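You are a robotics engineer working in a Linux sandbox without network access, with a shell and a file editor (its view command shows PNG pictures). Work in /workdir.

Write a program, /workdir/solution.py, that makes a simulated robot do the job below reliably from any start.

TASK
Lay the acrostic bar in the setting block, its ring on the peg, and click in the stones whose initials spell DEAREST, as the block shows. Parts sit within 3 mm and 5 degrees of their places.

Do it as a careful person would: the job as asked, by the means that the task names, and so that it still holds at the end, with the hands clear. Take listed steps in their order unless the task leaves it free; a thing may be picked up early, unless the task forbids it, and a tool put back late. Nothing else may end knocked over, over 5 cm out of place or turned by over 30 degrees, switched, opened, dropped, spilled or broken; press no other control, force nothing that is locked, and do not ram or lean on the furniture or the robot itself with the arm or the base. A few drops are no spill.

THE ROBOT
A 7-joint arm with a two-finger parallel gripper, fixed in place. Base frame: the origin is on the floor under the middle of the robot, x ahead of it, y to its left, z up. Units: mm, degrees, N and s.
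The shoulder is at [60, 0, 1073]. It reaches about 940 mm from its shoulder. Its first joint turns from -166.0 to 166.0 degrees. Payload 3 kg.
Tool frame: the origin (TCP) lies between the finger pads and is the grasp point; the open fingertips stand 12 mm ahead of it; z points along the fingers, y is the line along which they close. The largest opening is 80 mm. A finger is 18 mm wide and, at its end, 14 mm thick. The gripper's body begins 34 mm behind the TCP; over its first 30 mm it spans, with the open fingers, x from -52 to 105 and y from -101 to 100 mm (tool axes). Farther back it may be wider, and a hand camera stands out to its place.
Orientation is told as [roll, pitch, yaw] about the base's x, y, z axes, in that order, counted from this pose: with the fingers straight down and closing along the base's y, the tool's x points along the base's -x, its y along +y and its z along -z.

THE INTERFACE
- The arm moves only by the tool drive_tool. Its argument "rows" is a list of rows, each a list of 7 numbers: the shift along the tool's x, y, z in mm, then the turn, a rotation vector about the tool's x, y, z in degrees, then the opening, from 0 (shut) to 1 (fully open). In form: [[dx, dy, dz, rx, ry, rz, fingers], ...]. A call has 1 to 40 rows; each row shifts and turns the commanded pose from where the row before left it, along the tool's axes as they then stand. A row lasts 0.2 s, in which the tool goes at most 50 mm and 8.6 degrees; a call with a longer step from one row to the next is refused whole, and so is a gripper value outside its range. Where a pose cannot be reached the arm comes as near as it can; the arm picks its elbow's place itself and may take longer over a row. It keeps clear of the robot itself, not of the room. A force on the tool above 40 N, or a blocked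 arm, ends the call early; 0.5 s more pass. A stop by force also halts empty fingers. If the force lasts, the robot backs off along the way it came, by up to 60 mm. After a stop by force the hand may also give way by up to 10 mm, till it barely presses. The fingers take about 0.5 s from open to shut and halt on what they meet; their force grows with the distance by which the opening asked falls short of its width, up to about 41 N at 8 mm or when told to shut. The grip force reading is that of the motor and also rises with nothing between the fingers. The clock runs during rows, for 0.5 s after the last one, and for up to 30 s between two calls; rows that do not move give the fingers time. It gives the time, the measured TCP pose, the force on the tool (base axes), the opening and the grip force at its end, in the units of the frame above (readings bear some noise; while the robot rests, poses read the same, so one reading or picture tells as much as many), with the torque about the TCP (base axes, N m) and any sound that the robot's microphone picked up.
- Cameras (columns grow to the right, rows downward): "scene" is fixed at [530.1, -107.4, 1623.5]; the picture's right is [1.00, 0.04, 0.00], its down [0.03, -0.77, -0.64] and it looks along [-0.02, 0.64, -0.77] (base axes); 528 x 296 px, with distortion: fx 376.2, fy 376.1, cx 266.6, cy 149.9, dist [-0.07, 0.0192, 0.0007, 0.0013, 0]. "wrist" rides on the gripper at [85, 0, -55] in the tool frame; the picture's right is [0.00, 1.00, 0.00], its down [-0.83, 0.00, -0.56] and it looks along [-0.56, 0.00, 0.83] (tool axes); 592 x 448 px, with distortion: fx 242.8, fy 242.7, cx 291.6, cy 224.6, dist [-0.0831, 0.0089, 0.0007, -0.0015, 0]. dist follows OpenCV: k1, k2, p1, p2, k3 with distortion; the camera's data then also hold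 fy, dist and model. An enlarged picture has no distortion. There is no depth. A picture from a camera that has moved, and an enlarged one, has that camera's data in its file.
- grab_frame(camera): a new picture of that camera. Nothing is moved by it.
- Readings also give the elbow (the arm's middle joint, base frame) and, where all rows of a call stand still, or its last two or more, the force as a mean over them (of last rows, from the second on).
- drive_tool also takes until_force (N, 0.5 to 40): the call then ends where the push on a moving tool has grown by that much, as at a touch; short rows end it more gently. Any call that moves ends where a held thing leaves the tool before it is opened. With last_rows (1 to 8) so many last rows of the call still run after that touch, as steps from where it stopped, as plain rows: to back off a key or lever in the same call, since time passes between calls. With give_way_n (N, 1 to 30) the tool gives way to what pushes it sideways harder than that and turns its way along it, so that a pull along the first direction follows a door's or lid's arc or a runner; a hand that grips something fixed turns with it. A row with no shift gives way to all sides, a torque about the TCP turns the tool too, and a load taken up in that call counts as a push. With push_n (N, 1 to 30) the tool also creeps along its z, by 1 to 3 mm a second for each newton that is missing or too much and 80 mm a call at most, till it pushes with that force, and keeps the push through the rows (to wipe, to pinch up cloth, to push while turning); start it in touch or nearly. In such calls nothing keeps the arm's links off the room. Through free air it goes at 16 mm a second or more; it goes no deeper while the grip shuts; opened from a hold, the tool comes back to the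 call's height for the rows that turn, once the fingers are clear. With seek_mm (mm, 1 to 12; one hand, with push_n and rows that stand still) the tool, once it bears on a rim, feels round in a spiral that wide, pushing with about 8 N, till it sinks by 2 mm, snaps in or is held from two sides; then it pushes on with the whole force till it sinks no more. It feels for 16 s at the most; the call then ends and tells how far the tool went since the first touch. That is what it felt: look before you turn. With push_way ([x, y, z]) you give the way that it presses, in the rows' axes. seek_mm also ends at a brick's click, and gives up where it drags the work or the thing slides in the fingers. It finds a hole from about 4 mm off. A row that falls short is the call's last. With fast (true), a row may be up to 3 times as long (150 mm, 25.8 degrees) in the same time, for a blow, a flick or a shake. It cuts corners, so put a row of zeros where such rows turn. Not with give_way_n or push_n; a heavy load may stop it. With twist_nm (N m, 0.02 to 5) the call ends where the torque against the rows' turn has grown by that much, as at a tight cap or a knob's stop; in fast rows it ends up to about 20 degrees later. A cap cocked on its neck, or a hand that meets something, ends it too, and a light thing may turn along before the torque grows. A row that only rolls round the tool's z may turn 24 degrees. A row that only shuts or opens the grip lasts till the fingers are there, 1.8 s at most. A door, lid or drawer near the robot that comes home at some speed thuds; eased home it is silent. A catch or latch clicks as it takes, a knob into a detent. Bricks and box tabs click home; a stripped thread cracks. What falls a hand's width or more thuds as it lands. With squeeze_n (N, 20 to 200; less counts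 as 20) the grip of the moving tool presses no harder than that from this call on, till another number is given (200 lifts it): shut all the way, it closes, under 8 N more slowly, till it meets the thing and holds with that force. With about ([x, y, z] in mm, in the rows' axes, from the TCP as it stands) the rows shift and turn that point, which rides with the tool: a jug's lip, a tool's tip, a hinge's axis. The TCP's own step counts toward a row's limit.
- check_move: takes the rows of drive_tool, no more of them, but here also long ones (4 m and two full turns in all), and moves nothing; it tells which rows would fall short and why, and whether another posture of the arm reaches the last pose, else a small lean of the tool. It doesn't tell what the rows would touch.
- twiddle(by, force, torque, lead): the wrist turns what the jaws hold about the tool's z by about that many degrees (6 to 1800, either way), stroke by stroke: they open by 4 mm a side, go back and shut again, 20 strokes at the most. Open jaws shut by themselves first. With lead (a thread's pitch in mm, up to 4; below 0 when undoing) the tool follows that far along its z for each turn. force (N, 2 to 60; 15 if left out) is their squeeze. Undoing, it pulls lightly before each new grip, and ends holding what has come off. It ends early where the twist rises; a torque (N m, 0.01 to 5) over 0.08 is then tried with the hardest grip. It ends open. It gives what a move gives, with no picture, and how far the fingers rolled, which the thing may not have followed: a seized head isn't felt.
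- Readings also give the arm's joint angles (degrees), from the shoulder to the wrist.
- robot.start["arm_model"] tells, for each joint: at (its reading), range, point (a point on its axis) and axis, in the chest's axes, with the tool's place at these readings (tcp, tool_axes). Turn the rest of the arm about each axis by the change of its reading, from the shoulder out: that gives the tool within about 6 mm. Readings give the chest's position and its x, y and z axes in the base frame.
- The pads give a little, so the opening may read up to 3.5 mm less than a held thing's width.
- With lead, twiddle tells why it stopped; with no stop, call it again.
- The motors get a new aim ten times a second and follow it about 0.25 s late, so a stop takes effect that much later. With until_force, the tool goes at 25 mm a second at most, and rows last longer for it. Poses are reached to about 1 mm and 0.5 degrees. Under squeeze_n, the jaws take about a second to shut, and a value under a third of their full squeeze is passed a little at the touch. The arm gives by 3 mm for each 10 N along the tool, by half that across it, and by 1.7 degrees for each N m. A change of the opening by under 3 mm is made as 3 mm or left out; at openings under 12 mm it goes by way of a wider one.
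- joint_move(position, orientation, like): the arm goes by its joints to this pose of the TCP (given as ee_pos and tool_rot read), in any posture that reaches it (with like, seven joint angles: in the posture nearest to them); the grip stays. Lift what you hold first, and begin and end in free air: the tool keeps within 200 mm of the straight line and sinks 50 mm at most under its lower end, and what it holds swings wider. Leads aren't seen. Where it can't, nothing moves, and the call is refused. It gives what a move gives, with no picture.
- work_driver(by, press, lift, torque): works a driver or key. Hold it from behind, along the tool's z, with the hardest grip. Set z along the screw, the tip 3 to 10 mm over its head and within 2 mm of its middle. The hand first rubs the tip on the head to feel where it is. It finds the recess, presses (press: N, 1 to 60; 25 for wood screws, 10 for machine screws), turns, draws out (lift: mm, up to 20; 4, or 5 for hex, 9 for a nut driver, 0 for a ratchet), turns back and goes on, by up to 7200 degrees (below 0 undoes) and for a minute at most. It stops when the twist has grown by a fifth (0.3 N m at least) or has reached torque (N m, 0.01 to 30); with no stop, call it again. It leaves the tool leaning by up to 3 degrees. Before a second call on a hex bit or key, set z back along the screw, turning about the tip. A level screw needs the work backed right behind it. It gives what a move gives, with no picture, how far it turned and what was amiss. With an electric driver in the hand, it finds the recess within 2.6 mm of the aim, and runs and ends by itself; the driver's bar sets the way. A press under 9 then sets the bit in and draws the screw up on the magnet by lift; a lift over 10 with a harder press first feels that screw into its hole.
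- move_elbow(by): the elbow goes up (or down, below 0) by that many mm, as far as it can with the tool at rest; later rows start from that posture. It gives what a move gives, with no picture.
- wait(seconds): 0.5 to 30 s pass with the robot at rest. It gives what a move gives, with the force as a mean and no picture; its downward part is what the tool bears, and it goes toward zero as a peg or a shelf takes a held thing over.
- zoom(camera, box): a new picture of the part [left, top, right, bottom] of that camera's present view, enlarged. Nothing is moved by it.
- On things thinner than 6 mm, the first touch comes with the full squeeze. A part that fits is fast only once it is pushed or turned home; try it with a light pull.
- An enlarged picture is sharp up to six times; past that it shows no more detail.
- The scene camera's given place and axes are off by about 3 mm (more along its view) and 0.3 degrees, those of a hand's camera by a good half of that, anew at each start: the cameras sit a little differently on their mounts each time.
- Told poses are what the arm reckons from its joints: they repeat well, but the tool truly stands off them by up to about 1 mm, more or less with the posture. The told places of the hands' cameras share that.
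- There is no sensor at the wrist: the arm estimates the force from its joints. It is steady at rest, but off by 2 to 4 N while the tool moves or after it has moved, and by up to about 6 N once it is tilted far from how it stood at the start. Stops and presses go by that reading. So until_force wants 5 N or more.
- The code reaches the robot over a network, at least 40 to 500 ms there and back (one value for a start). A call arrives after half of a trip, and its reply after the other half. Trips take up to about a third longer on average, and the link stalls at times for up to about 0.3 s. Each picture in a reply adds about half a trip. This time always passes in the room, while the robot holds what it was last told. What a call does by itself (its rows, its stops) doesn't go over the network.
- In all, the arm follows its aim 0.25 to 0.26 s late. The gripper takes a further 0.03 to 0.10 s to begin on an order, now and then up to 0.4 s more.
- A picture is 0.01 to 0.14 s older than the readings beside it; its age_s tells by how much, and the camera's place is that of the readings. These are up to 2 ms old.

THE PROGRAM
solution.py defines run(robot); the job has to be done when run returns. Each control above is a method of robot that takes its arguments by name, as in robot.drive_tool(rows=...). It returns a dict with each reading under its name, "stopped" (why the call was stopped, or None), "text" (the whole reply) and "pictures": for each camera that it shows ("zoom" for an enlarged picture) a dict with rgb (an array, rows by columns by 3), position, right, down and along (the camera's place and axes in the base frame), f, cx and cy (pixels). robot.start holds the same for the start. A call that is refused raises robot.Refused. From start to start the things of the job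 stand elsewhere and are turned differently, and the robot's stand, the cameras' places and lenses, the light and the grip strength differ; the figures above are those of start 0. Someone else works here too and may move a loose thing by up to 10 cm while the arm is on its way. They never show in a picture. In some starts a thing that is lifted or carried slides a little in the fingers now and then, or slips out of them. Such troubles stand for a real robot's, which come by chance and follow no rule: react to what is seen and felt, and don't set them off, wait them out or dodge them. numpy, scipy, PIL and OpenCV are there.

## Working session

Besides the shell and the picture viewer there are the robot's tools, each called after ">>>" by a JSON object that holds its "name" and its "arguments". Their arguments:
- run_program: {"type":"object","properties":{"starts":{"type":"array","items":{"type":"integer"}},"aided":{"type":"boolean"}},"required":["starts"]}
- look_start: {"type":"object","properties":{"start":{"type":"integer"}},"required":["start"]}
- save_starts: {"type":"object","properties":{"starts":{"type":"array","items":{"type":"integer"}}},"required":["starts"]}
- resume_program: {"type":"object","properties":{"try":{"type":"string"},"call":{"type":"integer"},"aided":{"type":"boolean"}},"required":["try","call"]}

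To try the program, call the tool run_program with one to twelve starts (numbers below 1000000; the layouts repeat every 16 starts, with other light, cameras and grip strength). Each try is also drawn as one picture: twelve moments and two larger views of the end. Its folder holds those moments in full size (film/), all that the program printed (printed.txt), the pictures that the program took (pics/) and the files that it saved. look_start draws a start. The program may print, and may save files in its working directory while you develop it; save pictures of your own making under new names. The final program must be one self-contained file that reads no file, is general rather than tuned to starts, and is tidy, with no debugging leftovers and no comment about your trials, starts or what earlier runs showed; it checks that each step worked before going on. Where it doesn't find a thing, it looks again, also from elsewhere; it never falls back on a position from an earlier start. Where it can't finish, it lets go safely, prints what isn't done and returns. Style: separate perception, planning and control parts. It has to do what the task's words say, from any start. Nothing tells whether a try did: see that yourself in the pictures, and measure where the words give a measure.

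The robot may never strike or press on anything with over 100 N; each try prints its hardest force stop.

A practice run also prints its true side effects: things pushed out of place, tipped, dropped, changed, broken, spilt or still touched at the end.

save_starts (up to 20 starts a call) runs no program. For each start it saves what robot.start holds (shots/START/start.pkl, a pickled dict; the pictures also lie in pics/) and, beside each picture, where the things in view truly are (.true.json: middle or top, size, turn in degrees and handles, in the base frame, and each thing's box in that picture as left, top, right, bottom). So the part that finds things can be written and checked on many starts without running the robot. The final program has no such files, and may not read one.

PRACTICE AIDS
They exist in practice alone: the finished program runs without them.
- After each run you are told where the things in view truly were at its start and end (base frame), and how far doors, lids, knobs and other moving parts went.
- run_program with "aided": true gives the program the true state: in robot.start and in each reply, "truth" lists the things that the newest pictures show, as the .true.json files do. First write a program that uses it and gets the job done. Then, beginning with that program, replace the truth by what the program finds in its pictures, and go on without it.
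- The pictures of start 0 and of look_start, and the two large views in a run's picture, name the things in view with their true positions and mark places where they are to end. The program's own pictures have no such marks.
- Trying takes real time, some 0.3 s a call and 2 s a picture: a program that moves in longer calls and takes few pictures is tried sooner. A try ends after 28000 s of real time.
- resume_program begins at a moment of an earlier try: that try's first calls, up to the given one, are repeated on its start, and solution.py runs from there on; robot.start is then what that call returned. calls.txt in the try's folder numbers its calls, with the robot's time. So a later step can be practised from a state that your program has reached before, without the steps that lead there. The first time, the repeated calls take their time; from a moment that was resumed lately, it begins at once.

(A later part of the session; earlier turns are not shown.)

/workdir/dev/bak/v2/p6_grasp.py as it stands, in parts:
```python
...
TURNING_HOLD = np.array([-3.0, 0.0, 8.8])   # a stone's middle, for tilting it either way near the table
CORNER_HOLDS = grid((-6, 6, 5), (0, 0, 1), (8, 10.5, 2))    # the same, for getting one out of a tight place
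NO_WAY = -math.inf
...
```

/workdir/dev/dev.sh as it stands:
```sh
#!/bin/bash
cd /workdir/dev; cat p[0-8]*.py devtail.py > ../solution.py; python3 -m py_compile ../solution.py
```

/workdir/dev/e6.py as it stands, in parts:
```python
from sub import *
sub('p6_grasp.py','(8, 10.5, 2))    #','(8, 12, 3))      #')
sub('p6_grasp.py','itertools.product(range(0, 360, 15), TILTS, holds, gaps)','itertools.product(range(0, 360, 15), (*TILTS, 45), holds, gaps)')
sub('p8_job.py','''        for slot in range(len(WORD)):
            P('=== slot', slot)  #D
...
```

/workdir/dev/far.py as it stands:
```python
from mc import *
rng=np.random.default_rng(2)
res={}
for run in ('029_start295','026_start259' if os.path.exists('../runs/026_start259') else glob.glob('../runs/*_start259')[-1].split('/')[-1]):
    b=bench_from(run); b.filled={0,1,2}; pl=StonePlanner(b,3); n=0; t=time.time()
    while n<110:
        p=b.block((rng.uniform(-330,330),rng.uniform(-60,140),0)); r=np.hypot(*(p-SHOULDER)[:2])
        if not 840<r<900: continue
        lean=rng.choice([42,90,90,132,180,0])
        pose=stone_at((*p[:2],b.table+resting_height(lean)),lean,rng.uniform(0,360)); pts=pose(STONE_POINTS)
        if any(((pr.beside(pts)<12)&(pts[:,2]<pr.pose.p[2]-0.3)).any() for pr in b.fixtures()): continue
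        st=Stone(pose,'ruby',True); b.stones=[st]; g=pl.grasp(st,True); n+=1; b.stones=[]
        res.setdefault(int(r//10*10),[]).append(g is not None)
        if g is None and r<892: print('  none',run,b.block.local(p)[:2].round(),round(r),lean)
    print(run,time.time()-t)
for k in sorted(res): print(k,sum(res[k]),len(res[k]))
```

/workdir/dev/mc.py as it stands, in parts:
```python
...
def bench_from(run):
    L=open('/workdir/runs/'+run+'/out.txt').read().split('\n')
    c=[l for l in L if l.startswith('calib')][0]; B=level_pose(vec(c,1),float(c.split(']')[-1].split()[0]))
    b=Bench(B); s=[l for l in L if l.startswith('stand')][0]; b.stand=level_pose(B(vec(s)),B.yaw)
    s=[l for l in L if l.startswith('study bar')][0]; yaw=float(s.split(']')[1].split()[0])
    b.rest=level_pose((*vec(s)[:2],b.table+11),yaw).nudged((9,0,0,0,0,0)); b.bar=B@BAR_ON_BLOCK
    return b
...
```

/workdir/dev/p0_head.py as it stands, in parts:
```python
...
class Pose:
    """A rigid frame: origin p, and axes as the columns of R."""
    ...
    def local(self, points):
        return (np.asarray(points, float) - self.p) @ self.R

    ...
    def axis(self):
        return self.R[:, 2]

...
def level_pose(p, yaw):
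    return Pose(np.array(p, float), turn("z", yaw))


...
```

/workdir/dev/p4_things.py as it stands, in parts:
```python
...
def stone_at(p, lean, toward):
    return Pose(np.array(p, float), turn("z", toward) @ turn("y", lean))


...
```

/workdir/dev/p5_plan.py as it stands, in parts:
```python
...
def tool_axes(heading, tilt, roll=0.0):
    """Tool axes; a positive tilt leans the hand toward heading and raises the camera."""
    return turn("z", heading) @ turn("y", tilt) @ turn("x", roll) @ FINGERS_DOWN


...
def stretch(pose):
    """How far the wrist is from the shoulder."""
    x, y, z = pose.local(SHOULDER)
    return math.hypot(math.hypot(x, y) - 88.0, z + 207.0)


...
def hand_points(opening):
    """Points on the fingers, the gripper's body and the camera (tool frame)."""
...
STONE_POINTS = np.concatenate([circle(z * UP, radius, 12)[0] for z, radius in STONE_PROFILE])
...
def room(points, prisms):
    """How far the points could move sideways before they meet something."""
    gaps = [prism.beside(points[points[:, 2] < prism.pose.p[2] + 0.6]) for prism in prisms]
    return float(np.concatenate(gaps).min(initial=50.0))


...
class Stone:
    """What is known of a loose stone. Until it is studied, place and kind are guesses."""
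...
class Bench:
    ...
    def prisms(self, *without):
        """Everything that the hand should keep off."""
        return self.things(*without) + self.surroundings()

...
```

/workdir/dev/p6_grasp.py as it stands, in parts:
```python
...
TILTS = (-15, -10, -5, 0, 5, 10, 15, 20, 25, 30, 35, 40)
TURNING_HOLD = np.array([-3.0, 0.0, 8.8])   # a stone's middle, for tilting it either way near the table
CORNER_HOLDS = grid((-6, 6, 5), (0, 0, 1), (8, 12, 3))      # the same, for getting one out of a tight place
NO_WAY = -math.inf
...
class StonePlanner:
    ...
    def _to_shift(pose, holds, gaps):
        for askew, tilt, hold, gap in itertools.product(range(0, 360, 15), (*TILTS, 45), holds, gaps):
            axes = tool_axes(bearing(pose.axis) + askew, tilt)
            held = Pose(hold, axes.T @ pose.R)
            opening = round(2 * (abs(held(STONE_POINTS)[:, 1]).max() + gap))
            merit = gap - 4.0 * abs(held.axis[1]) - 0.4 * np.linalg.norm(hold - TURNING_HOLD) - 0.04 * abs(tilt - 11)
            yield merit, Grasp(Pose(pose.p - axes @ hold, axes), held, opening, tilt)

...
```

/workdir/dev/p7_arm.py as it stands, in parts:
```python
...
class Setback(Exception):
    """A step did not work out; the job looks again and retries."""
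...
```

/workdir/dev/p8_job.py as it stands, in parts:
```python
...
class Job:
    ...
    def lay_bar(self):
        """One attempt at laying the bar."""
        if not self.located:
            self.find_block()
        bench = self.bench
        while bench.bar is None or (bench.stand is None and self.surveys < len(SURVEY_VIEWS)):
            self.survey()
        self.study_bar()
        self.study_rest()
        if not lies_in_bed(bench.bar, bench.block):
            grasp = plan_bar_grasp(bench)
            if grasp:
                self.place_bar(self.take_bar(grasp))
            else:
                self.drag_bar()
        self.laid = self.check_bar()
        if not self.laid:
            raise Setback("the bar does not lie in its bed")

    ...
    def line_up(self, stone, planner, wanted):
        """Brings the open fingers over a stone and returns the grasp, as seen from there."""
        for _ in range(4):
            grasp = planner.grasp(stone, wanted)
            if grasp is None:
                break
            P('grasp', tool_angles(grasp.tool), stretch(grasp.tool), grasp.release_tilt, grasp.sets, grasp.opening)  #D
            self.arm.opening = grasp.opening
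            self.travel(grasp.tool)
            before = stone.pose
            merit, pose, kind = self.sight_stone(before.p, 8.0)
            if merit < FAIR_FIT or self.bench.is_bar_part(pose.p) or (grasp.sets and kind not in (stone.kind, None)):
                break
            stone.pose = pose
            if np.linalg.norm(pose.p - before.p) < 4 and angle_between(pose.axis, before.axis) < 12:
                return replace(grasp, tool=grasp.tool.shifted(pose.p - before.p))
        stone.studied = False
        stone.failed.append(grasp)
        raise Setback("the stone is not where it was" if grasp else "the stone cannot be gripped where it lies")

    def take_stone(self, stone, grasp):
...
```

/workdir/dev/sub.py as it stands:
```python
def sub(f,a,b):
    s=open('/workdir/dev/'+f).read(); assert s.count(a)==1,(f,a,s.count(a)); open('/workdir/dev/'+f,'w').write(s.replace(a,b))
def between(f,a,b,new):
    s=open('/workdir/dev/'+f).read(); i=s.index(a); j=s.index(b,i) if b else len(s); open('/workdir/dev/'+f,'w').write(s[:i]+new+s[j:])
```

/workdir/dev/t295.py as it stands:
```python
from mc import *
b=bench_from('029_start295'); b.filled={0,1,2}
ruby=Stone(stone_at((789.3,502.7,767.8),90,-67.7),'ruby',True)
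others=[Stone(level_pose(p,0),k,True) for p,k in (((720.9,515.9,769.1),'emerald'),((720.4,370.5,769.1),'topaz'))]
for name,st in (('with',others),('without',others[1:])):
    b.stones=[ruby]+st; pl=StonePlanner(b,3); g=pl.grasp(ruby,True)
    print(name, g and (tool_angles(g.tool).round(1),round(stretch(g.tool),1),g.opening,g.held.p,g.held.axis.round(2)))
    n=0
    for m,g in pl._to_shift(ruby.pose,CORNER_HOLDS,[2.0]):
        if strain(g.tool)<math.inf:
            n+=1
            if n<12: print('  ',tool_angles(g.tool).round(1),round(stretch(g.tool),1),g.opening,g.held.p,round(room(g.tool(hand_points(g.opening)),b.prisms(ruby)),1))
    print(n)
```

>>> {"name": "resume_program", "arguments": {"try": "029_start295", "call": 161}}

```text
start 295: the program ran to its end; ended at 970 s after 355 calls; force stops 0; side effects: none; picture: runs/032_start295/film.png
truly, at the start (base frame, mm): acrostic bar middle [570.0, 573.0, 774.0], turned -47.0 degrees; sapphire stone middle [391.0, 733.0, 769.0], turned 19.0 degrees; emerald stone middle [696.0, 450.0, 769.0], turned -50.0 degrees; ruby stone middle [828.0, 441.0, 769.0], turned -159.0 degrees; topaz stone middle [721.0, 370.0, 769.0], turned 21.0 degrees; diamond stone middle [425.0, 553.0, 769.0], turned 58.0 degrees; emerald stone middle [721.0, 516.0, 769.0], turned -60.0 degrees; amethyst stone middle [520.0, 751.0, 769.0], turned -47.0 degrees; coral stone middle [579.0, 476.0, 774.0], turned -44.0 degrees; stone stand middle [524.0, 522.0, 765.0], turned -44.0 degrees
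truly, at the end (base frame, mm): acrostic bar middle [625.0, 630.0, 781.0], turned -45.0 degrees; sapphire stone middle [664.0, 591.0, 788.0], turned -3.0 degrees; emerald stone middle [599.0, 656.0, 788.0], turned -37.0 degrees; ruby stone middle [972.0, 408.0, 768.0], turned 142.0 degrees; topaz stone middle [680.0, 575.0, 788.0], turned 40.0 degrees; diamond stone middle [582.0, 672.0, 788.0], turned -66.0 degrees; emerald stone middle [648.0, 608.0, 788.0], turned -47.0 degrees; amethyst stone middle [615.0, 640.0, 788.0], turned -95.0 degrees; flat glue brush middle [950.0, 476.0, 764.0], turned 118.0 degrees; navy backing disc middle [815.0, 616.0, 760.0], turned -45.0 degrees; coral stone middle [579.0, 476.0, 774.0], turned -44.0 degrees; setting block middle [619.0, 619.0, 773.0], turned -45.0 degrees; ink-stained scrap paper middle [804.0, 684.0, 760.0], its own corners [[694.0, 692.0, 760.0], [811.0, 574.0, 763.0], [915.0, 677.0, 760.0], [798.0, 795.0, 763.0]], 100% lying open; bar rest middle [576.0, 566.0, 765.0], turned -47.0 degrees; felt-faced presser middle [1036.0, 491.0, 792.0], turned -45.0 degrees; lid middle [1011.0, 580.0, 830.0], turned -45.0 degrees
truly, parts that move: punch drawer slides from 0 (shut) to 135 (open) mm: 0 at the start, 0 to 0 on the way, 0 at the end
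Setback: the fingers did not get the stone
Setback: no ruby was found
Setback: no ruby was found
Not done: the ruby in socket 4 has not clicked in.
```

```bash
cd /workdir/dev; awk '/=== slot 3/{f=1} f{print; n++} n>75{exit}' ../runs/032_start295/out.txt | cut -c1-230; ls ../runs/032_start295/pics | wc -l
```

```text
=== slot 3
 #34 29  [759.7, 483.3, 834.4] [-0.3, 25.2, -145.4] w 59.8 0.0 F [0.6, 0.0, -0.3] t 370.4 
 #35 zoom
measure [789.18, 502.59, 768.86] 91.56 -68.0 0.58 ruby None
grasp [202.0, 35.0, 0.0] 713.51 35 False 26
 #36 5  [785.4, 501.5, 817.4] [0.1, 34.9, -158.1] w 25.9 0.1 F [1.0, -0.1, 0.5] t 374.4 
 #37 zoom
measure [789.17, 502.44, 768.77] 90.34 -67.82 0.56 ruby None
 #38 4 {'until_force': 8.0} [785.1, 500.7, 797.2] [0.2, 34.9, -158.1] w 25.9 0.2 F [1.7, 0.6, 0.0] t 377.2 
 #39 3 {'until_force': 8.0} [785.3, 500.1, 790.3] [-0.4, 35.0, -157.9] w 25.9 0.1 F [0.7, 1.1, 0.7] t 378.6 
 #40 6 {'until_force': 8.0} [785.0, 500.8, 780.6] [0.2, 34.9, -158.1] w 25.9 0.1 F [2.1, 0.4, 0.6] t 380.6 
 #41 2  [785.1, 500.8, 780.7] [0.2, 34.9, -158.1] w 0.0 25.3 F [0.7, -0.7, 0.5] t 381.9 
 #42 2  [785.1, 500.8, 780.8] [0.2, 34.9, -158.1] w 25.9 0.1 F [0.9, -0.7, 0.2] t 383.4 
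SETBACK the fingers did not get the stone 
 #43 9  [752.3, 500.0, 826.4] [0.2, 32.3, -175.2] w 60.0 0.1 F [2.0, -0.5, -0.9] t 386.0 
 #44 zoom
measure [800.94, 511.01, 768.97] 85.83 44.92 0.14166088 diamond None
 #45 7  [763.7, 485.7, 831.0] [-0.2, 25.0, -145.7] w 60.0 0.0 F [0.6, 0.3, 0.1] t 388.9 
 #46 zoom
measure [797.78, 516.01, 768.86] 92.75 44.94 0.13817653 diamond None
 #47 6  [766.3, 472.0, 931.1] [-0.1, 14.9, -165.3] w 60.0 0.1 F [2.2, 0.4, 0.6] t 391.7 
 #48 zoom
 #49 6  [717.0, 370.9, 832.7] [0.0, 12.3, 169.2] w 60.0 0.0 F [0.9, 0.6, -0.6] t 394.2 
 #50 zoom
measure [720.34, 370.38, 770.1] 0.11 -126.92 0.74 topaz None
 #51 7  [573.8, 473.7, 834.3] [0.1, 11.8, -177.4] w 60.0 0.1 F [0.0, 1.1, 1.7] t 397.1 
 #52 zoom
measure [578.53, 475.66, 775.21] 0.26 10.02 0.65 coral None
 #53 7  [446.0, 599.3, 833.3] [-0.1, 12.0, -163.0] w 60.0 0.0 F [-0.3, 0.4, -1.0] t 400.6 
 #54 zoom
measure [450.09, 601.38, 775.24] 0.56 -15.66 0.73 jet None
 #55 6  [387.6, 729.9, 835.0] [0.0, 12.0, -154.2] w 60.0 0.1 F [0.4, 1.6, 0.1] t 404.5 
 #56 zoom
measure [391.14, 732.89, 770.06] 0.31 -92.92 0.76 sapphire None
 #57 8  [603.9, 652.6, 833.0] [-0.1, 25.3, -130.3] w 60.0 0.0 F [1.1, 1.6, -0.1] t 408.4 
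 #58 zoom
measure [604.34, 674.48, 787.23] 43.15 78.48 0.26 jet None
 #59 7  [590.3, 662.5, 830.8] [0.2, 32.1, -159.6] w 60.0 0.1 F [1.3, 1.8, -0.1] t 412.3 
 #60 zoom
measure [615.71, 654.22, 787.41] 177.47 121.2 0.21 None None
 #61 5  [614.9, 643.6, 934.1] [-0.1, 15.0, -149.9] w 60.0 0.0 F [0.8, 1.6, 0.3] t 415.1 
 #62 zoom
 #63 6  [622.5, 635.6, 832.8] [0.0, 24.7, -131.7] w 60.0 0.1 F [0.2, 1.0, -0.4] t 417.6 
 #64 zoom
measure [626.99, 652.63, 787.25] 41.09 -35.22 0.2129318 jet None
 #65 7  [608.1, 646.8, 830.8] [-0.2, 32.0, -161.7] w 60.0 0.1 F [2.1, 0.2, -0.6] t 421.0 
 #66 zoom
measure [639.66, 640.17, 787.06] 96.57 41.71 0.2314442 diamond None
 #67 5  [631.6, 627.5, 934.2] [0.0, 15.0, -151.7] w 60.0 0.0 F [1.3, 0.1, -0.3] t 423.8 
 #68 zoom
 #69 6  [715.3, 513.0, 833.0] [0.0, 11.9, 178.0] w 60.0 0.1 F [1.0, 1.6, -0.7] t 426.3 
 #70 zoom
measure [720.86, 515.98, 770.17] 0.13 -47.62 0.75 emerald None
 #71 9  [611.2, 610.0, 886.9] [0.5, 25.2, -142.0] w 80.0 0.1 F [2.1, 2.0, 0.6] t 429.6 
 #72 zoom
measure [635.28, 626.14, 793.33] 46.1 128.54 0.33 topaz None
 #73 zoom
measure [643.41, 603.91, 787.32] 103.28 -132.65 0.34 None None
 #74 zoom
measure [662.89, 597.73, 793.73] 170.45 79.77 0.33 None None
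 #75 zoom
measure [690.4, 575.98, 788.85] 87.8 -136.07 0.37 topaz None
 #76 zoom
measure [690.94, 576.47, 788.77] 89.57 44.81 0.33 diamond None
 #77 9  [781.9, 419.7, 957.1] [-0.2, 14.9, -134.9] w 80.0 0.1 F [2.3, 0.5, -0.6] t 439.9 
 #78 zoom
 #79 zoom
 #80 6  [661.9, 541.6, 960.0] [0.0, 15.0, -135.2] w 80.0 0.0 F [0.8, 0.8, -0.2] t 442.9 
 #81 zoom
 #82 zoom
 #83 6  [540.3, 661.5, 959.5] [0.0, 15.0, -135.1] w 80.0 0.1 F [-0.1, 0.0, -0.9] t 445.9 
 #84 zoom
 #85 zoom
 #86 6  [415.1, 768.0, 959.1] [0.0, 15.1, -135.2] w 80.0 0.0 F [1.8, 0.6, 0.6] t 448.9 
 #87 zoom
 #88 zoom
356
```

```bash
cd /workdir/dev; cat > e7.py <<'E'
from sub import *
sub('p6_grasp.py','(8, 12, 3))      #','(8, 10.5, 2))    #')
sub('p6_grasp.py','''            held = Pose(hold, axes.T @ pose.R)
            opening =''','''            held = Pose(hold, axes.T @ pose.R)
            if abs(held.axis[1]) > 0.5 and hold[2] > TURNING_HOLD[2]:
                continue    # gripped end to end with the very tips, it would be squeezed out
            opening =''')
E
python3 e7.py; sed -i 's/r<892/r<885/' far.py; python3 far.py; python3 t295.py | grep with
```

```text
  none 029_start295 [127.  34.] 852 0
  none 029_start295 [-132.   41.] 871 42
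029_start295 26.986481189727783
  none 026_start259 [130.  50.] 884 42
  none 026_start259 [128.  32.] 865 42
026_start259 25.02386236190796
840 20 20
850 40 41
860 30 31
870 28 29
880 29 42
890 15 57
with None
without None
```

```bash
cd /workdir/dev; cat > t295b.py <<'E'
from mc import *
b=bench_from('029_start295'); b.filled={0,1,2}
ruby=Stone(stone_at((789.3,502.7,767.8),90,-67.7),'ruby',True)
others=[Stone(level_pose(p,0),k,True) for p,k in (((720.9,515.9,769.1),'emerald'),((720.4,370.5,769.1),'topaz'))]
print(b.block.local(ruby.pose.p))
for name,st in (('with',others),('without',others[1:])):
    b.stones=[ruby]+st; pr=b.prisms(ruby); print(name)
    for h,t,x,z in itertools.product(range(175,250,5),(35,38,41,45),(-5,-3,-1.5),(8.8,)):
        axes=tool_axes(h,t); hold=np.array([x,0,z]); held=Pose(hold,axes.T@ruby.pose.R); op=round(2*(abs(held(STONE_POINTS)[:,1]).max()+3))
        tool=Pose(ruby.pose.p-axes@hold,axes)
        if stretch(tool)<716:
            r=room(tool(hand_points(op)),pr)
            if r>-6: print('  ',h,t,x,z,round(stretch(tool),1),round(r,1),op)
E
python3 t295b.py
```

```text
[201.99916211  57.22836454 -10.36      ]
with
   185 45 -3 8.8 713.6 -5.0 24
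   205 35 -1.5 8.8 714.6 -5.3 24
   205 38 -3 8.8 711.9 -5.8 24
   210 35 -3 8.8 714.9 -2.3 24
   210 35 -1.5 8.8 713.9 -4.9 24
   210 38 -5 8.8 712.5 -3.9 24
   210 38 -3 8.8 711.3 -4.7 24
   215 35 -5 8.8 716.0 2.6 24
   215 35 -3 8.8 714.7 2.8 24
   220 35 -3 8.8 715.0 6.5 24
   220 35 -1.5 8.8 714.0 -2.0 24
   220 38 -5 8.8 712.5 -3.8 24
   220 38 -3 8.8 711.4 -2.5 24
   225 35 -3 8.8 715.8 15.4 24
   225 35 -1.5 8.8 714.8 2.4 24
   225 38 -5 8.8 713.3 0.3 24
   225 38 -3 8.8 712.1 1.8 24
   225 41 -5 8.8 710.2 -4.2 24
   225 41 -3 8.8 709.2 -4.2 24
   225 45 -5 8.8 707.4 -4.2 24
   225 45 -3 8.8 706.5 -4.2 24
   230 38 -5 8.8 714.5 5.1 24
   230 38 -3 8.8 713.4 6.7 24
   230 41 -5 8.8 711.4 0.5 24
   230 41 -3 8.8 710.3 0.6 24
   230 45 -5 8.8 708.2 0.6 24
   230 45 -3 8.8 707.3 0.7 24
   235 38 -3 8.8 715.3 12.3 23
   235 41 -5 8.8 713.1 5.9 23
   235 41 -3 8.8 712.1 6.2 23
   235 45 -5 8.8 709.7 6.0 23
   235 45 -3 8.8 708.8 6.2 23
   240 41 -5 8.8 715.5 12.0 23
   240 41 -3 8.8 714.5 12.6 23
   240 45 -5 8.8 711.9 12.2 23
   240 45 -3 8.8 711.0 12.8 23
   245 45 -5 8.8 714.9 20.8 23
   245 45 -3 8.8 714.2 21.8 23
without
   185 45 -5 8.8 714.3 -2.5 24
   185 45 -3 8.8 713.6 -3.5 24
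   195 38 -3 8.8 714.9 -2.0 24
   205 35 -1.5 8.8 714.6 -5.3 24
   205 38 -3 8.8 711.9 -5.8 24
   210 35 -3 8.8 714.9 -2.3 24
   210 35 -1.5 8.8 713.9 -2.6 24
   210 38 -5 8.8 712.5 -2.1 24
   210 38 -3 8.8 711.3 -2.5 24
   215 35 -5 8.8 716.0 2.6 24
   215 35 -3 8.8 714.7 2.8 24
   215 35 -1.5 8.8 713.7 2.6 24
   215 38 -5 8.8 712.3 2.9 24
   215 38 -3 8.8 711.1 2.7 24
   220 35 -3 8.8 715.0 6.5 24
   220 35 -1.5 8.8 714.0 7.0 24
   220 38 -5 8.8 712.5 6.3 24
   220 38 -3 8.8 711.4 6.8 24
   225 35 -3 8.8 715.8 15.4 24
   225 35 -1.5 8.8 714.8 16.3 24
   225 38 -5 8.8 713.3 14.7 24
   225 38 -3 8.8 712.1 15.9 24
   225 41 -5 8.8 710.2 -4.2 24
   225 41 -3 8.8 709.2 -4.2 24
   225 45 -5 8.8 707.4 -4.2 24
   225 45 -3 8.8 706.5 -4.2 24
   230 38 -5 8.8 714.5 24.3 24
   230 38 -3 8.8 713.4 25.6 24
   230 41 -5 8.8 711.4 0.5 24
   230 41 -3 8.8 710.3 0.6 24
   230 45 -5 8.8 708.2 0.6 24
   230 45 -3 8.8 707.3 0.7 24
   235 38 -3 8.8 715.3 35.5 23
   235 41 -5 8.8 713.1 5.9 23
   235 41 -3 8.8 712.1 6.2 23
   235 45 -5 8.8 709.7 6.0 23
   235 45 -3 8.8 708.8 6.2 23
   240 41 -5 8.8 715.5 12.0 23
   240 41 -3 8.8 714.5 12.6 23
   240 45 -5 8.8 711.9 12.2 23
   240 45 -3 8.8 711.0 12.8 23
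   245 45 -5 8.8 714.9 20.8 23
   245 45 -3 8.8 714.2 21.8 23
```

```bash
cd /workdir/dev; cat > e8.py <<'E'
from sub import *
sub('p6_grasp.py','(*TILTS, 45), holds','TILTS + FAR_TILTS, holds')
sub('p6_grasp.py','''TURNING_HOLD = np''','''FAR_TILTS = (32.5, 37.5, 42.5, 45)          # more of them, to fetch a stone from the edge of reach
TURNING_HOLD = np''')
E
python3 e8.py; python3 t295.py | grep with;  ./dev.sh; echo 'PRESET |= {0,1,2}' >> ../solution.py
```

```text
with None
without (array([217.3,  37.5,   0. ]), 711.7, 26, array([-3. ,  0. ,  8.8]), array([-0.21,  0.97, -0.16]))
```

>>> {"name": "resume_program", "arguments": {"try": "029_start295", "call": 161}}

```text
start 295: the program ran to its end; ended at 698 s after 191 calls; force stops 0; side effects: none; picture: runs/033_start295/film.png
truly, at the start (base frame, mm): acrostic bar middle [570.0, 573.0, 774.0], turned -47.0 degrees; sapphire stone middle [391.0, 733.0, 769.0], turned 19.0 degrees; emerald stone middle [696.0, 450.0, 769.0], turned -50.0 degrees; ruby stone middle [828.0, 441.0, 769.0], turned -159.0 degrees; topaz stone middle [721.0, 370.0, 769.0], turned 21.0 degrees; diamond stone middle [425.0, 553.0, 769.0], turned 58.0 degrees; emerald stone middle [721.0, 516.0, 769.0], turned -60.0 degrees; amethyst stone middle [520.0, 751.0, 769.0], turned -47.0 degrees; coral stone middle [579.0, 476.0, 774.0], turned -44.0 degrees; stone stand middle [524.0, 522.0, 765.0], turned -44.0 degrees
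truly, at the end (base frame, mm): acrostic bar middle [625.0, 630.0, 781.0], turned -45.0 degrees; sapphire stone middle [664.0, 591.0, 788.0], turned -2.0 degrees; emerald stone middle [599.0, 656.0, 788.0], turned -37.0 degrees; ruby stone middle [631.0, 624.0, 788.0], turned -67.0 degrees; topaz stone middle [680.0, 575.0, 788.0], turned 40.0 degrees; diamond stone middle [583.0, 672.0, 788.0], turned -66.0 degrees; emerald stone middle [648.0, 608.0, 788.0], turned -45.0 degrees; amethyst stone middle [615.0, 640.0, 788.0], turned -95.0 degrees; flat glue brush middle [950.0, 476.0, 764.0], turned 118.0 degrees; navy backing disc middle [815.0, 616.0, 760.0], turned -45.0 degrees; coral stone middle [579.0, 476.0, 774.0], turned -44.0 degrees; setting block middle [619.0, 619.0, 773.0], turned -45.0 degrees; ink-stained scrap paper middle [804.0, 684.0, 760.0], its own corners [[694.0, 692.0, 760.0], [811.0, 574.0, 763.0], [915.0, 677.0, 760.0], [798.0, 795.0, 763.0]], 100% lying open; bar rest middle [576.0, 566.0, 765.0], turned -47.0 degrees; felt-faced presser middle [1036.0, 491.0, 792.0], turned -45.0 degrees; lid middle [1011.0, 580.0, 830.0], turned -45.0 degrees
truly, parts that move: punch drawer slides from 0 (shut) to 135 (open) mm: 0 at the start, 0 to 0 on the way, 0 at the end
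Setback: the stone cannot be gripped where it lies
Setback: the stone cannot be gripped where it lies
Setback: the stone cannot be gripped where it lies
Setback: the stone cannot be gripped where it lies
Setback: the stone cannot be gripped where it lies
Setback: the stone cannot be gripped where it lies
Setback: the stone cannot be gripped where it lies
Setback: the stone cannot be gripped where it lies
Setback: the stone cannot be gripped where it lies
Setback: the stone cannot be gripped where it lies
Setback: the stone cannot be gripped where it lies
Setback: the stone cannot be gripped where it lies
Setback: the stone cannot be gripped where it lies
Setback: the stone cannot be gripped where it lies
Setback: the stone cannot be gripped where it lies
Setback: the stone cannot be gripped where it lies
The bar is laid and spells DEAREST.
```

```bash
cd /workdir/dev; cat > e9.py <<'E'
from sub import *
sub('p8_job.py','''        raise Setback("the stone is not where it was" if grasp else "the stone cannot be gripped where it lies")
''','''        if grasp:
            raise Setback("the stone is not where it was")
        hopeless = wanted and stone.failed.count(None) > 3
        raise (Impasse if hopeless else Setback)("the stone cannot be gripped where it lies")
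''')
E
python3 e9.py; ./dev.sh
```

```text
(no output)
```

>>> {"name": "run_program", "arguments": {"starts": [296,297,298,299,300,301,302,303,304,305,307,311]}}

```text
start 296: the program ran to its end; ended at 645 s after 315 calls; force stops 0; side effects: none; picture: runs/034_start296/film.png
truly, at the start (base frame, mm): acrostic bar middle [496.0, 579.0, 774.0], turned -46.0 degrees; sapphire stone middle [280.0, 711.0, 769.0], turned 139.0 degrees; emerald stone middle [267.0, 663.0, 769.0], turned -43.0 degrees; ruby stone middle [680.0, 449.0, 769.0], turned 96.0 degrees; topaz stone middle [609.0, 448.0, 769.0], turned -175.0 degrees; diamond stone middle [400.0, 739.0, 769.0], turned 127.0 degrees; emerald stone middle [424.0, 469.0, 769.0], turned -5.0 degrees; amethyst stone middle [340.0, 715.0, 769.0], turned -166.0 degrees
truly, at the end (base frame, mm): acrostic bar middle [554.0, 630.0, 781.0], turned -45.0 degrees; sapphire stone middle [593.0, 591.0, 788.0], turned -77.0 degrees; emerald stone middle [528.0, 656.0, 788.0], turned -62.0 degrees; ruby stone middle [560.0, 624.0, 788.0], turned 105.0 degrees; topaz stone middle [609.0, 575.0, 788.0], turned -170.0 degrees; diamond stone middle [511.0, 672.0, 788.0], turned 101.0 degrees; emerald stone middle [577.0, 608.0, 788.0], turned -24.0 degrees; amethyst stone middle [544.0, 640.0, 788.0], turned 179.0 degrees
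truly, parts that move: punch drawer slides from 0 (shut) to 135 (open) mm: 0 at the start, 0 to 0 on the way, 0 at the end; punch lever turns from -18 (shut) to 8 (open) degrees: -18 at the start, -18 to -18 on the way, -18 at the end; punch ram slides from -18 (shut) to 8 (open) mm: -17.6 at the start, -17.6 to -17.6 on the way, -17.6 at the end
Setback: stopped in row 4: the held thing left the tool; the commanded pose is now the measured one
Setback: stopped in row 17: the held thing left the tool; the commanded pose is now the measured one
Setback: stopped in row 16: the held thing left the tool; the commanded pose is now the measured one
The bar is laid and spells DEAREST.

start 297: the program ran to its end; ended at 351 s after 203 calls; force stops 0; side effects: none; picture: runs/034_start297/film.png
truly, at the start (base frame, mm): acrostic bar middle [550.0, 505.0, 774.0], turned -37.0 degrees; sapphire stone middle [461.0, 594.0, 769.0], turned 160.0 degrees; emerald stone middle [391.0, 651.0, 769.0], turned 57.0 degrees; ruby stone middle [569.0, 346.0, 769.0], turned -133.0 degrees; topaz stone middle [729.0, 437.0, 769.0], turned 81.0 degrees; diamond stone middle [761.0, 412.0, 769.0], turned 177.0 degrees; emerald stone middle [705.0, 285.0, 769.0], turned 149.0 degrees; amethyst stone middle [669.0, 369.0, 769.0], turned -120.0 degrees; jet stone middle [445.0, 528.0, 774.0], turned -45.0 degrees; stone stand middle [518.0, 448.0, 765.0], turned -45.0 degrees
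truly, at the end (base frame, mm): acrostic bar middle [625.0, 560.0, 781.0], turned -45.0 degrees; sapphire stone middle [664.0, 521.0, 788.0], turned 142.0 degrees; emerald stone middle [648.0, 537.0, 788.0], turned 39.0 degrees; ruby stone middle [631.0, 554.0, 788.0], turned 166.0 degrees; topaz stone middle [680.0, 505.0, 788.0], turned 86.0 degrees; diamond stone middle [582.0, 602.0, 788.0], turned 156.0 degrees; emerald stone middle [599.0, 586.0, 788.0], turned 175.0 degrees; amethyst stone middle [615.0, 570.0, 788.0], turned -115.0 degrees; jet stone middle [445.0, 528.0, 774.0], turned -45.0 degrees; stone stand middle [518.0, 448.0, 765.0], turned -45.0 degrees
truly, parts that move: punch drawer slides from 0 (shut) to 135 (open) mm: 0 at the start, 0 to 0 on the way, 0 at the end; punch lever turns from -18 (shut) to 8 (open) degrees: -18 at the start, -18 to -18 on the way, -18 at the end; punch ram slides from -18 (shut) to 8 (open) mm: -17.6 at the start, -17.6 to -17.6 on the way, -17.6 at the end
The bar is laid and spells DEAREST.

start 298: the program ran to its end; ended at 358 s after 189 calls; force stops 0; side effects: none; picture: runs/034_start298/film.png
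truly, at the start (base frame, mm): acrostic bar middle [524.0, 381.0, 774.0], turned -46.0 degrees; sapphire stone middle [673.0, 239.0, 769.0], turned 25.0 degrees; emerald stone middle [577.0, 235.0, 769.0], turned 154.0 degrees; ruby stone middle [390.0, 556.0, 769.0], turned 61.0 degrees; topaz stone middle [419.0, 615.0, 769.0], turned -144.0 degrees; diamond stone middle [390.0, 372.0, 769.0], turned -164.0 degrees; emerald stone middle [623.0, 263.0, 769.0], turned 23.0 degrees; amethyst stone middle [541.0, 219.0, 769.0], turned -140.0 degrees; coral stone middle [502.0, 330.0, 774.0], turned -45.0 degrees; bar rest middle [531.0, 374.0, 765.0], turned -46.0 degrees; stone stand middle [447.0, 377.0, 765.0], turned -45.0 degrees
truly, at the end (base frame, mm): acrostic bar middle [554.0, 489.0, 781.0], turned -45.0 degrees; sapphire stone middle [593.0, 450.0, 788.0], turned 34.0 degrees; emerald stone middle [528.0, 515.0, 788.0], turned 147.0 degrees; ruby stone middle [560.0, 482.0, 788.0], turned 35.0 degrees; topaz stone middle [609.0, 434.0, 788.0], turned -176.0 degrees; diamond stone middle [512.0, 531.0, 788.0], turned 152.0 degrees; emerald stone middle [577.0, 466.0, 788.0], turned 26.0 degrees; amethyst stone middle [544.0, 499.0, 788.0], turned -117.0 degrees; coral stone middle [502.0, 330.0, 774.0], turned -45.0 degrees; bar rest middle [531.0, 374.0, 765.0], turned -46.0 degrees; stone stand middle [447.0, 377.0, 765.0], turned -45.0 degrees
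truly, parts that move: punch drawer slides from 0 (shut) to 135 (open) mm: 0 at the start, 0 to 0 on the way, 0 at the end; punch lever turns from -18 (shut) to 8 (open) degrees: -18 at the start, -18 to -18 on the way, -18 at the end; punch ram slides from -18 (shut) to 8 (open) mm: -17.6 at the start, -17.6 to -17.6 on the way, -17.6 at the end
The bar is laid and spells DEAREST.

start 299: the program ran to its end; ended at 449 s after 237 calls; force stops 0; side effects: none; picture: runs/034_start299/film.png
truly, at the start (base frame, mm): acrostic bar middle [586.0, 466.0, 774.0], turned -51.0 degrees; sapphire stone middle [571.0, 354.0, 769.0], turned 98.0 degrees; emerald stone middle [740.0, 386.0, 769.0], turned 118.0 degrees; ruby stone middle [531.0, 592.0, 769.0], turned -53.0 degrees; topaz stone middle [567.0, 631.0, 769.0], turned -45.0 degrees; diamond stone middle [737.0, 272.0, 769.0], turned -133.0 degrees; emerald stone middle [470.0, 652.0, 769.0], turned -4.0 degrees; amethyst stone middle [501.0, 410.0, 769.0], turned -128.0 degrees; jet stone middle [481.0, 492.0, 774.0], turned -45.0 degrees; stone stand middle [554.0, 412.0, 765.0], turned -45.0 degrees; bar rest middle [592.0, 459.0, 765.0], turned -51.0 degrees; coral stone middle [608.0, 365.0, 774.0], turned -45.0 degrees; setting block middle [654.0, 513.0, 773.0], turned -45.0 degrees
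truly, at the end (base frame, mm): acrostic bar middle [660.0, 524.0, 781.0], turned -45.0 degrees; sapphire stone middle [699.0, 485.0, 788.0], turned 27.0 degrees; emerald stone middle [634.0, 550.0, 788.0], turned 131.0 degrees; ruby stone middle [667.0, 518.0, 788.0], turned -60.0 degrees; topaz stone middle [715.0, 469.0, 788.0], turned -63.0 degrees; diamond stone middle [618.0, 566.0, 788.0], turned -102.0 degrees; emerald stone middle [683.0, 501.0, 788.0], turned -23.0 degrees; amethyst stone middle [650.0, 534.0, 788.0], turned 174.0 degrees; jet stone middle [481.0, 492.0, 774.0], turned -45.0 degrees; stone stand middle [554.0, 412.0, 765.0], turned -45.0 degrees; bar rest middle [592.0, 459.0, 765.0], turned -52.0 degrees; coral stone middle [608.0, 365.0, 774.0], turned -45.0 degrees; setting block middle [654.0, 513.0, 773.0], turned -45.0 degrees
truly, parts that move: punch drawer slides from 0 (shut) to 135 (open) mm: 0 at the start, 0 to 0 on the way, 0 at the end; punch lever turns from -18 (shut) to 8 (open) degrees: -18 at the start, -18 to -18 on the way, -18 at the end; punch ram slides from -18 (shut) to 8 (open) mm: -17.6 at the start, -17.6 to -17.6 on the way, -17.6 at the end
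The bar is laid and spells DEAREST.

start 300: the program ran to its end; ended at 344 s after 189 calls; force stops 0; side effects: none; picture: runs/034_start300/film.png
truly, at the start (base frame, mm): acrostic bar middle [753.0, -154.0, 774.0], turned -88.0 degrees; sapphire stone middle [739.0, 112.0, 769.0], turned 48.0 degrees; emerald stone middle [789.0, -295.0, 769.0], turned 41.0 degrees; ruby stone middle [626.0, -149.0, 769.0], turned -178.0 degrees; topaz stone middle [819.0, 64.0, 769.0], turned -156.0 degrees; diamond stone middle [726.0, -340.0, 769.0], turned -123.0 degrees; emerald stone middle [776.0, 12.0, 769.0], turned 168.0 degrees; amethyst stone middle [651.0, -273.0, 769.0], turned -16.0 degrees; stone stand middle [683.0, -150.0, 765.0], turned -90.0 degrees; coral stone middle [688.0, -222.0, 774.0], turned -90.0 degrees; jet stone middle [688.0, -42.0, 774.0], turned -90.0 degrees; bar rest middle [753.0, -163.0, 765.0], turned -88.0 degrees
truly, at the end (base frame, mm): acrostic bar middle [837.0, -146.0, 781.0], turned -90.0 degrees; sapphire stone middle [838.0, -201.0, 788.0], turned 34.0 degrees; emerald stone middle [837.0, -109.0, 788.0], turned 44.0 degrees; ruby stone middle [837.0, -155.0, 788.0], turned -171.0 degrees; topaz stone middle [838.0, -224.0, 788.0], turned -154.0 degrees; diamond stone middle [837.0, -86.0, 788.0], turned -105.0 degrees; emerald stone middle [837.0, -178.0, 788.0], turned 169.0 degrees; amethyst stone middle [837.0, -132.0, 788.0], turned 92.0 degrees; stone stand middle [683.0, -150.0, 765.0], turned -90.0 degrees; coral stone middle [688.0, -222.0, 774.0], turned -90.0 degrees; jet stone middle [688.0, -42.0, 774.0], turned -90.0 degrees; bar rest middle [753.0, -163.0, 765.0], turned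 -88.0 degrees
truly, parts that move: punch lever turns from -18 (shut) to 8 (open) degrees: -18 at the start, -18 to -18 on the way, -18 at the end; punch ram slides from -18 (shut) to 8 (open) mm: -17.6 at the start, -17.6 to -17.6 on the way, -17.6 at the end; punch drawer slides from 0 (shut) to 135 (open) mm: 0 at the start, 0 to 0 on the way, 0 at the end
The bar is laid and spells DEAREST.

start 301: the program ran to its end; ended at 316 s after 188 calls; force stops 0; side effects: none; picture: runs/034_start301/film.png
truly, at the start (base frame, mm): acrostic bar middle [418.0, 587.0, 774.0], turned -44.0 degrees; sapphire stone middle [354.0, 490.0, 769.0], turned 77.0 degrees; emerald stone middle [610.0, 398.0, 769.0], turned -44.0 degrees; ruby stone middle [423.0, 420.0, 769.0], turned -70.0 degrees; topaz stone middle [337.0, 712.0, 769.0], turned 107.0 degrees; diamond stone middle [262.0, 651.0, 769.0], turned 65.0 degrees; emerald stone middle [677.0, 429.0, 769.0], turned 78.0 degrees; amethyst stone middle [611.0, 458.0, 769.0], turned -147.0 degrees
truly, at the end (base frame, mm): acrostic bar middle [518.0, 595.0, 781.0], turned -45.0 degrees; sapphire stone middle [558.0, 556.0, 788.0], turned 10.0 degrees; emerald stone middle [541.0, 572.0, 788.0], turned -51.0 degrees; ruby stone middle [525.0, 589.0, 788.0], turned -137.0 degrees; topaz stone middle [574.0, 540.0, 788.0], turned 68.0 degrees; diamond stone middle [476.0, 637.0, 788.0], turned 43.0 degrees; emerald stone middle [492.0, 621.0, 788.0], turned 81.0 degrees; amethyst stone middle [509.0, 605.0, 788.0], turned -154.0 degrees
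truly, parts that move: punch drawer slides from 0 (shut) to 135 (open) mm: 0 at the start, 0 to 0 on the way, 0 at the end; punch lever turns from -18 (shut) to 8 (open) degrees: -18 at the start, -18 to -18 on the way, -18 at the end; punch ram slides from -18 (shut) to 8 (open) mm: -17.6 at the start, -17.6 to -17.6 on the way, -17.6 at the end
The bar is laid and spells DEAREST.

start 302: the program ran to its end; ended at 302 s after 185 calls; force stops 0; side effects: none; picture: runs/034_start302/film.png
truly, at the start (base frame, mm): acrostic bar middle [482.0, 505.0, 774.0], turned -46.0 degrees; sapphire stone middle [603.0, 285.0, 769.0], turned 142.0 degrees; emerald stone middle [402.0, 428.0, 769.0], turned 141.0 degrees; ruby stone middle [676.0, 393.0, 769.0], turned 62.0 degrees; topaz stone middle [708.0, 315.0, 769.0], turned 68.0 degrees; diamond stone middle [702.0, 421.0, 769.0], turned 60.0 degrees; emerald stone middle [377.0, 607.0, 769.0], turned 135.0 degrees; amethyst stone middle [641.0, 328.0, 769.0], turned 18.0 degrees; jet stone middle [375.0, 528.0, 774.0], turned -45.0 degrees
truly, at the end (base frame, mm): acrostic bar middle [554.0, 560.0, 781.0], turned -45.0 degrees; sapphire stone middle [593.0, 521.0, 788.0], turned 145.0 degrees; emerald stone middle [528.0, 586.0, 788.0], turned 94.0 degrees; ruby stone middle [560.0, 553.0, 788.0], turned 67.0 degrees; topaz stone middle [609.0, 504.0, 788.0], turned 71.0 degrees; diamond stone middle [511.0, 602.0, 788.0], turned 34.0 degrees; emerald stone middle [577.0, 537.0, 788.0], turned 108.0 degrees; amethyst stone middle [544.0, 569.0, 788.0], turned 22.0 degrees; jet stone middle [375.0, 528.0, 774.0], turned -45.0 degrees
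truly, parts that move: punch drawer slides from 0 (shut) to 135 (open) mm: 0 at the start, 0 to 0 on the way, 0 at the end; punch lever turns from -18 (shut) to 8 (open) degrees: -18 at the start, -18 to -18 on the way, -18 at the end
The bar is laid and spells DEAREST.

start 303: the program ran to its end; ended at 585 s after 283 calls; force stops 0; side effects: none; picture: runs/034_start303/film.png
truly, at the start (base frame, mm): acrostic bar middle [497.0, 502.0, 774.0], turned -47.0 degrees; sapphire stone middle [562.0, 390.0, 768.0], turned -89.0 degrees; emerald stone middle [343.0, 637.0, 769.0], turned 171.0 degrees; ruby stone middle [367.0, 593.0, 769.0], turned -50.0 degrees; topaz stone middle [636.0, 401.0, 769.0], turned 66.0 degrees; diamond stone middle [287.0, 694.0, 769.0], turned -39.0 degrees; emerald stone middle [599.0, 312.0, 769.0], turned 159.0 degrees; amethyst stone middle [474.0, 352.0, 769.0], turned 45.0 degrees; jet stone middle [375.0, 528.0, 774.0], turned -45.0 degrees; stone stand middle [448.0, 448.0, 765.0], turned -45.0 degrees; coral stone middle [502.0, 400.0, 774.0], turned -45.0 degrees; bar rest middle [503.0, 496.0, 765.0], turned -47.0 degrees; setting block middle [548.0, 548.0, 773.0], turned -45.0 degrees
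truly, at the end (base frame, mm): acrostic bar middle [554.0, 560.0, 781.0], turned -45.0 degrees; sapphire stone middle [593.0, 521.0, 788.0], turned -61.0 degrees; emerald stone middle [528.0, 586.0, 788.0], turned 144.0 degrees; ruby stone middle [561.0, 553.0, 788.0], turned -97.0 degrees; topaz stone middle [609.0, 504.0, 788.0], turned 67.0 degrees; diamond stone middle [512.0, 602.0, 788.0], turned -66.0 degrees; emerald stone middle [577.0, 537.0, 788.0], turned -35.0 degrees; amethyst stone middle [544.0, 569.0, 788.0], turned 8.0 degrees; jet stone middle [375.0, 528.0, 774.0], turned -45.0 degrees; stone stand middle [448.0, 448.0, 765.0], turned -45.0 degrees; coral stone middle [502.0, 400.0, 774.0], turned -45.0 degrees; bar rest middle [503.0, 496.0, 765.0], turned -47.0 degrees; setting block middle [548.0, 548.0, 773.0], turned -45.0 degrees
truly, parts that move: punch drawer slides from 0 (shut) to 135 (open) mm: 0 at the start, 0 to 0 on the way, 0 at the end; punch lever turns from -18 (shut) to 8 (open) degrees: -18 at the start, -18 to -18 on the way, -18 at the end; punch ram slides from -18 (shut) to 8 (open) mm: -17.6 at the start, -17.6 to -17.6 on the way, -17.6 at the end
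Setback: stopped in row 11: the held thing left the tool; the commanded pose is now the measured one
Setback: stopped in row 5: the held thing left the tool; the commanded pose is now the measured one
Setback: stopped in row 11: the held thing left the tool; the commanded pose is now the measured one
The bar is laid and spells DEAREST.

start 304: the program ran to its end; ended at 351 s after 195 calls; force stops 0; side effects: none; picture: runs/034_start304/film.png
truly, at the start (base frame, mm): acrostic bar middle [558.0, 490.0, 774.0], turned -44.0 degrees; sapphire stone middle [367.0, 632.0, 769.0], turned 108.0 degrees; emerald stone middle [483.0, 613.0, 769.0], turned 119.0 degrees; ruby stone middle [695.0, 380.0, 769.0], turned 138.0 degrees; topaz stone middle [406.0, 702.0, 769.0], turned 84.0 degrees; diamond stone middle [720.0, 296.0, 769.0], turned 155.0 degrees; emerald stone middle [759.0, 426.0, 769.0], turned 170.0 degrees; amethyst stone middle [782.0, 345.0, 769.0], turned 49.0 degrees; jet stone middle [445.0, 528.0, 774.0], turned -45.0 degrees; stone stand middle [518.0, 448.0, 765.0], turned -45.0 degrees; coral stone middle [573.0, 400.0, 774.0], turned -45.0 degrees; bar rest middle [565.0, 483.0, 765.0], turned -44.0 degrees; setting block middle [619.0, 548.0, 773.0], turned -45.0 degrees
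truly, at the end (base frame, mm): acrostic bar middle [625.0, 559.0, 781.0], turned -45.0 degrees; sapphire stone middle [664.0, 520.0, 788.0], turned 90.0 degrees; emerald stone middle [648.0, 537.0, 788.0], turned 101.0 degrees; ruby stone middle [631.0, 553.0, 788.0], turned 150.0 degrees; topaz stone middle [680.0, 504.0, 788.0], turned 65.0 degrees; diamond stone middle [582.0, 602.0, 788.0], turned -162.0 degrees; emerald stone middle [599.0, 585.0, 788.0], turned 149.0 degrees; amethyst stone middle [615.0, 569.0, 788.0], turned 50.0 degrees; jet stone middle [445.0, 528.0, 774.0], turned -45.0 degrees; stone stand middle [518.0, 448.0, 765.0], turned -45.0 degrees; coral stone middle [573.0, 400.0, 774.0], turned -45.0 degrees; bar rest middle [565.0, 483.0, 765.0], turned -44.0 degrees; setting block middle [619.0, 548.0, 773.0], turned -45.0 degrees
truly, parts that move: punch drawer slides from 0 (shut) to 135 (open) mm: 0 at the start, 0 to 0 on the way, 0 at the end; punch lever turns from -18 (shut) to 8 (open) degrees: -18 at the start, -18 to -18 on the way, -18 at the end; punch ram slides from -18 (shut) to 8 (open) mm: -17.6 at the start, -17.6 to -17.6 on the way, -17.6 at the end
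The bar is laid and spells DEAREST.

start 305: the program ran to its end; ended at 744 s after 368 calls; force stops 0; side effects: none; picture: runs/034_start305/film.png
truly, at the start (base frame, mm): acrostic bar middle [555.0, 511.0, 774.0], turned -46.0 degrees; sapphire stone middle [471.0, 443.0, 769.0], turned 79.0 degrees; emerald stone middle [673.0, 413.0, 769.0], turned 2.0 degrees; ruby stone middle [485.0, 709.0, 769.0], turned -152.0 degrees; topaz stone middle [756.0, 421.0, 769.0], turned -109.0 degrees; diamond stone middle [678.0, 278.0, 769.0], turned -109.0 degrees; emerald stone middle [699.0, 336.0, 769.0], turned -106.0 degrees; amethyst stone middle [552.0, 347.0, 769.0], turned -12.0 degrees
truly, at the end (base frame, mm): acrostic bar middle [625.0, 560.0, 781.0], turned -45.0 degrees; sapphire stone middle [664.0, 521.0, 788.0], turned 21.0 degrees; emerald stone middle [599.0, 586.0, 788.0], turned 18.0 degrees; ruby stone middle [632.0, 553.0, 788.0], turned 143.0 degrees; topaz stone middle [681.0, 504.0, 788.0], turned -137.0 degrees; diamond stone middle [583.0, 602.0, 788.0], turned -66.0 degrees; emerald stone middle [648.0, 537.0, 788.0], turned -132.0 degrees; amethyst stone middle [615.0, 569.0, 788.0], turned -13.0 degrees
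truly, parts that move: punch drawer slides from 0 (shut) to 135 (open) mm: 0 at the start, 0 to 0 on the way, 0 at the end; punch lever turns from -18 (shut) to 8 (open) degrees: -18 at the start, -18 to -18 on the way, -18 at the end; punch ram slides from -18 (shut) to 8 (open) mm: -17.6 at the start, -17.6 to -17.6 on the way, -17.6 at the end
Setback: the stone is not where it was
Setback: stopped in row 23: the held thing left the tool; the commanded pose is now the measured one
Setback: the stone is not where it was
Setback: stopped in row 19: the held thing left the tool; the commanded pose is now the measured one
The bar is laid and spells DEAREST.

start 307: the program ran to its end; ended at 321 s after 191 calls; force stops 0; side effects: none; picture: runs/034_start307/film.png
truly, at the start (base frame, mm): acrostic bar middle [631.0, 475.0, 774.0], turned -44.0 degrees; sapphire stone middle [452.0, 631.0, 769.0], turned 165.0 degrees; emerald stone middle [533.0, 634.0, 769.0], turned 24.0 degrees; ruby stone middle [543.0, 431.0, 769.0], turned -69.0 degrees; topaz stone middle [522.0, 582.0, 769.0], turned 177.0 degrees; diamond stone middle [419.0, 576.0, 769.0], turned -50.0 degrees; emerald stone middle [730.0, 402.0, 769.0], turned -170.0 degrees; amethyst stone middle [819.0, 329.0, 769.0], turned -169.0 degrees; coral stone middle [643.0, 400.0, 774.0], turned -45.0 degrees
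truly, at the end (base frame, mm): acrostic bar middle [695.0, 559.0, 781.0], turned -45.0 degrees; sapphire stone middle [735.0, 521.0, 788.0], turned 154.0 degrees; emerald stone middle [718.0, 537.0, 788.0], turned 23.0 degrees; ruby stone middle [702.0, 553.0, 788.0], turned -91.0 degrees; topaz stone middle [751.0, 504.0, 788.0], turned 163.0 degrees; diamond stone middle [653.0, 602.0, 788.0], turned -38.0 degrees; emerald stone middle [669.0, 585.0, 788.0], turned -153.0 degrees; amethyst stone middle [686.0, 569.0, 788.0], turned -160.0 degrees; coral stone middle [643.0, 400.0, 774.0], turned -45.0 degrees
truly, parts that move: punch drawer slides from 0 (shut) to 135 (open) mm: 0 at the start, 0 to 0 on the way, 0 at the end; punch lever turns from -18 (shut) to 8 (open) degrees: -18 at the start, -18 to -18 on the way, -18 at the end
The bar is laid and spells DEAREST.

start 311: the program ran to its end; ended at 513 s after 261 calls; force stops 0; side effects: none; picture: runs/034_start311/film.png
truly, at the start (base frame, mm): acrostic bar middle [569.0, 573.0, 774.0], turned -47.0 degrees; sapphire stone middle [391.0, 733.0, 769.0], turned 19.0 degrees; emerald stone middle [695.0, 450.0, 769.0], turned -50.0 degrees; ruby stone middle [828.0, 441.0, 769.0], turned -159.0 degrees; topaz stone middle [720.0, 370.0, 769.0], turned 21.0 degrees; diamond stone middle [425.0, 553.0, 769.0], turned 58.0 degrees; emerald stone middle [721.0, 516.0, 769.0], turned -60.0 degrees; amethyst stone middle [520.0, 751.0, 769.0], turned -47.0 degrees; coral stone middle [579.0, 476.0, 774.0], turned -44.0 degrees; stone stand middle [524.0, 523.0, 765.0], turned -44.0 degrees; jet stone middle [450.0, 602.0, 774.0], turned -44.0 degrees; bar rest middle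 [576.0, 566.0, 765.0], turned -47.0 degrees; setting block middle [618.0, 619.0, 773.0], turned -45.0 degrees
truly, at the end (base frame, mm): acrostic bar middle [624.0, 630.0, 781.0], turned -45.0 degrees; sapphire stone middle [664.0, 592.0, 788.0], turned 0.0 degrees; emerald stone middle [598.0, 656.0, 788.0], turned -31.0 degrees; ruby stone middle [631.0, 624.0, 788.0], turned 157.0 degrees; topaz stone middle [680.0, 575.0, 788.0], turned 41.0 degrees; diamond stone middle [582.0, 673.0, 788.0], turned -44.0 degrees; emerald stone middle [647.0, 608.0, 788.0], turned -86.0 degrees; amethyst stone middle [615.0, 640.0, 788.0], turned -109.0 degrees; coral stone middle [579.0, 476.0, 774.0], turned -44.0 degrees; stone stand middle [524.0, 523.0, 765.0], turned -44.0 degrees; jet stone middle [450.0, 602.0, 774.0], turned -44.0 degrees; bar rest middle [576.0, 566.0, 765.0], turned -47.0 degrees; setting block middle [619.0, 619.0, 773.0], turned -45.0 degrees
truly, parts that move: punch drawer slides from 0 (shut) to 135 (open) mm: 0 at the start, 0 to 0 on the way, 0 at the end
Setback: stopped in row 4: the held thing left the tool; the commanded pose is now the measured one
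Setback: stopped in row 15: the held thing left the tool; the commanded pose is now the measured one
The bar is laid and spells DEAREST.
```

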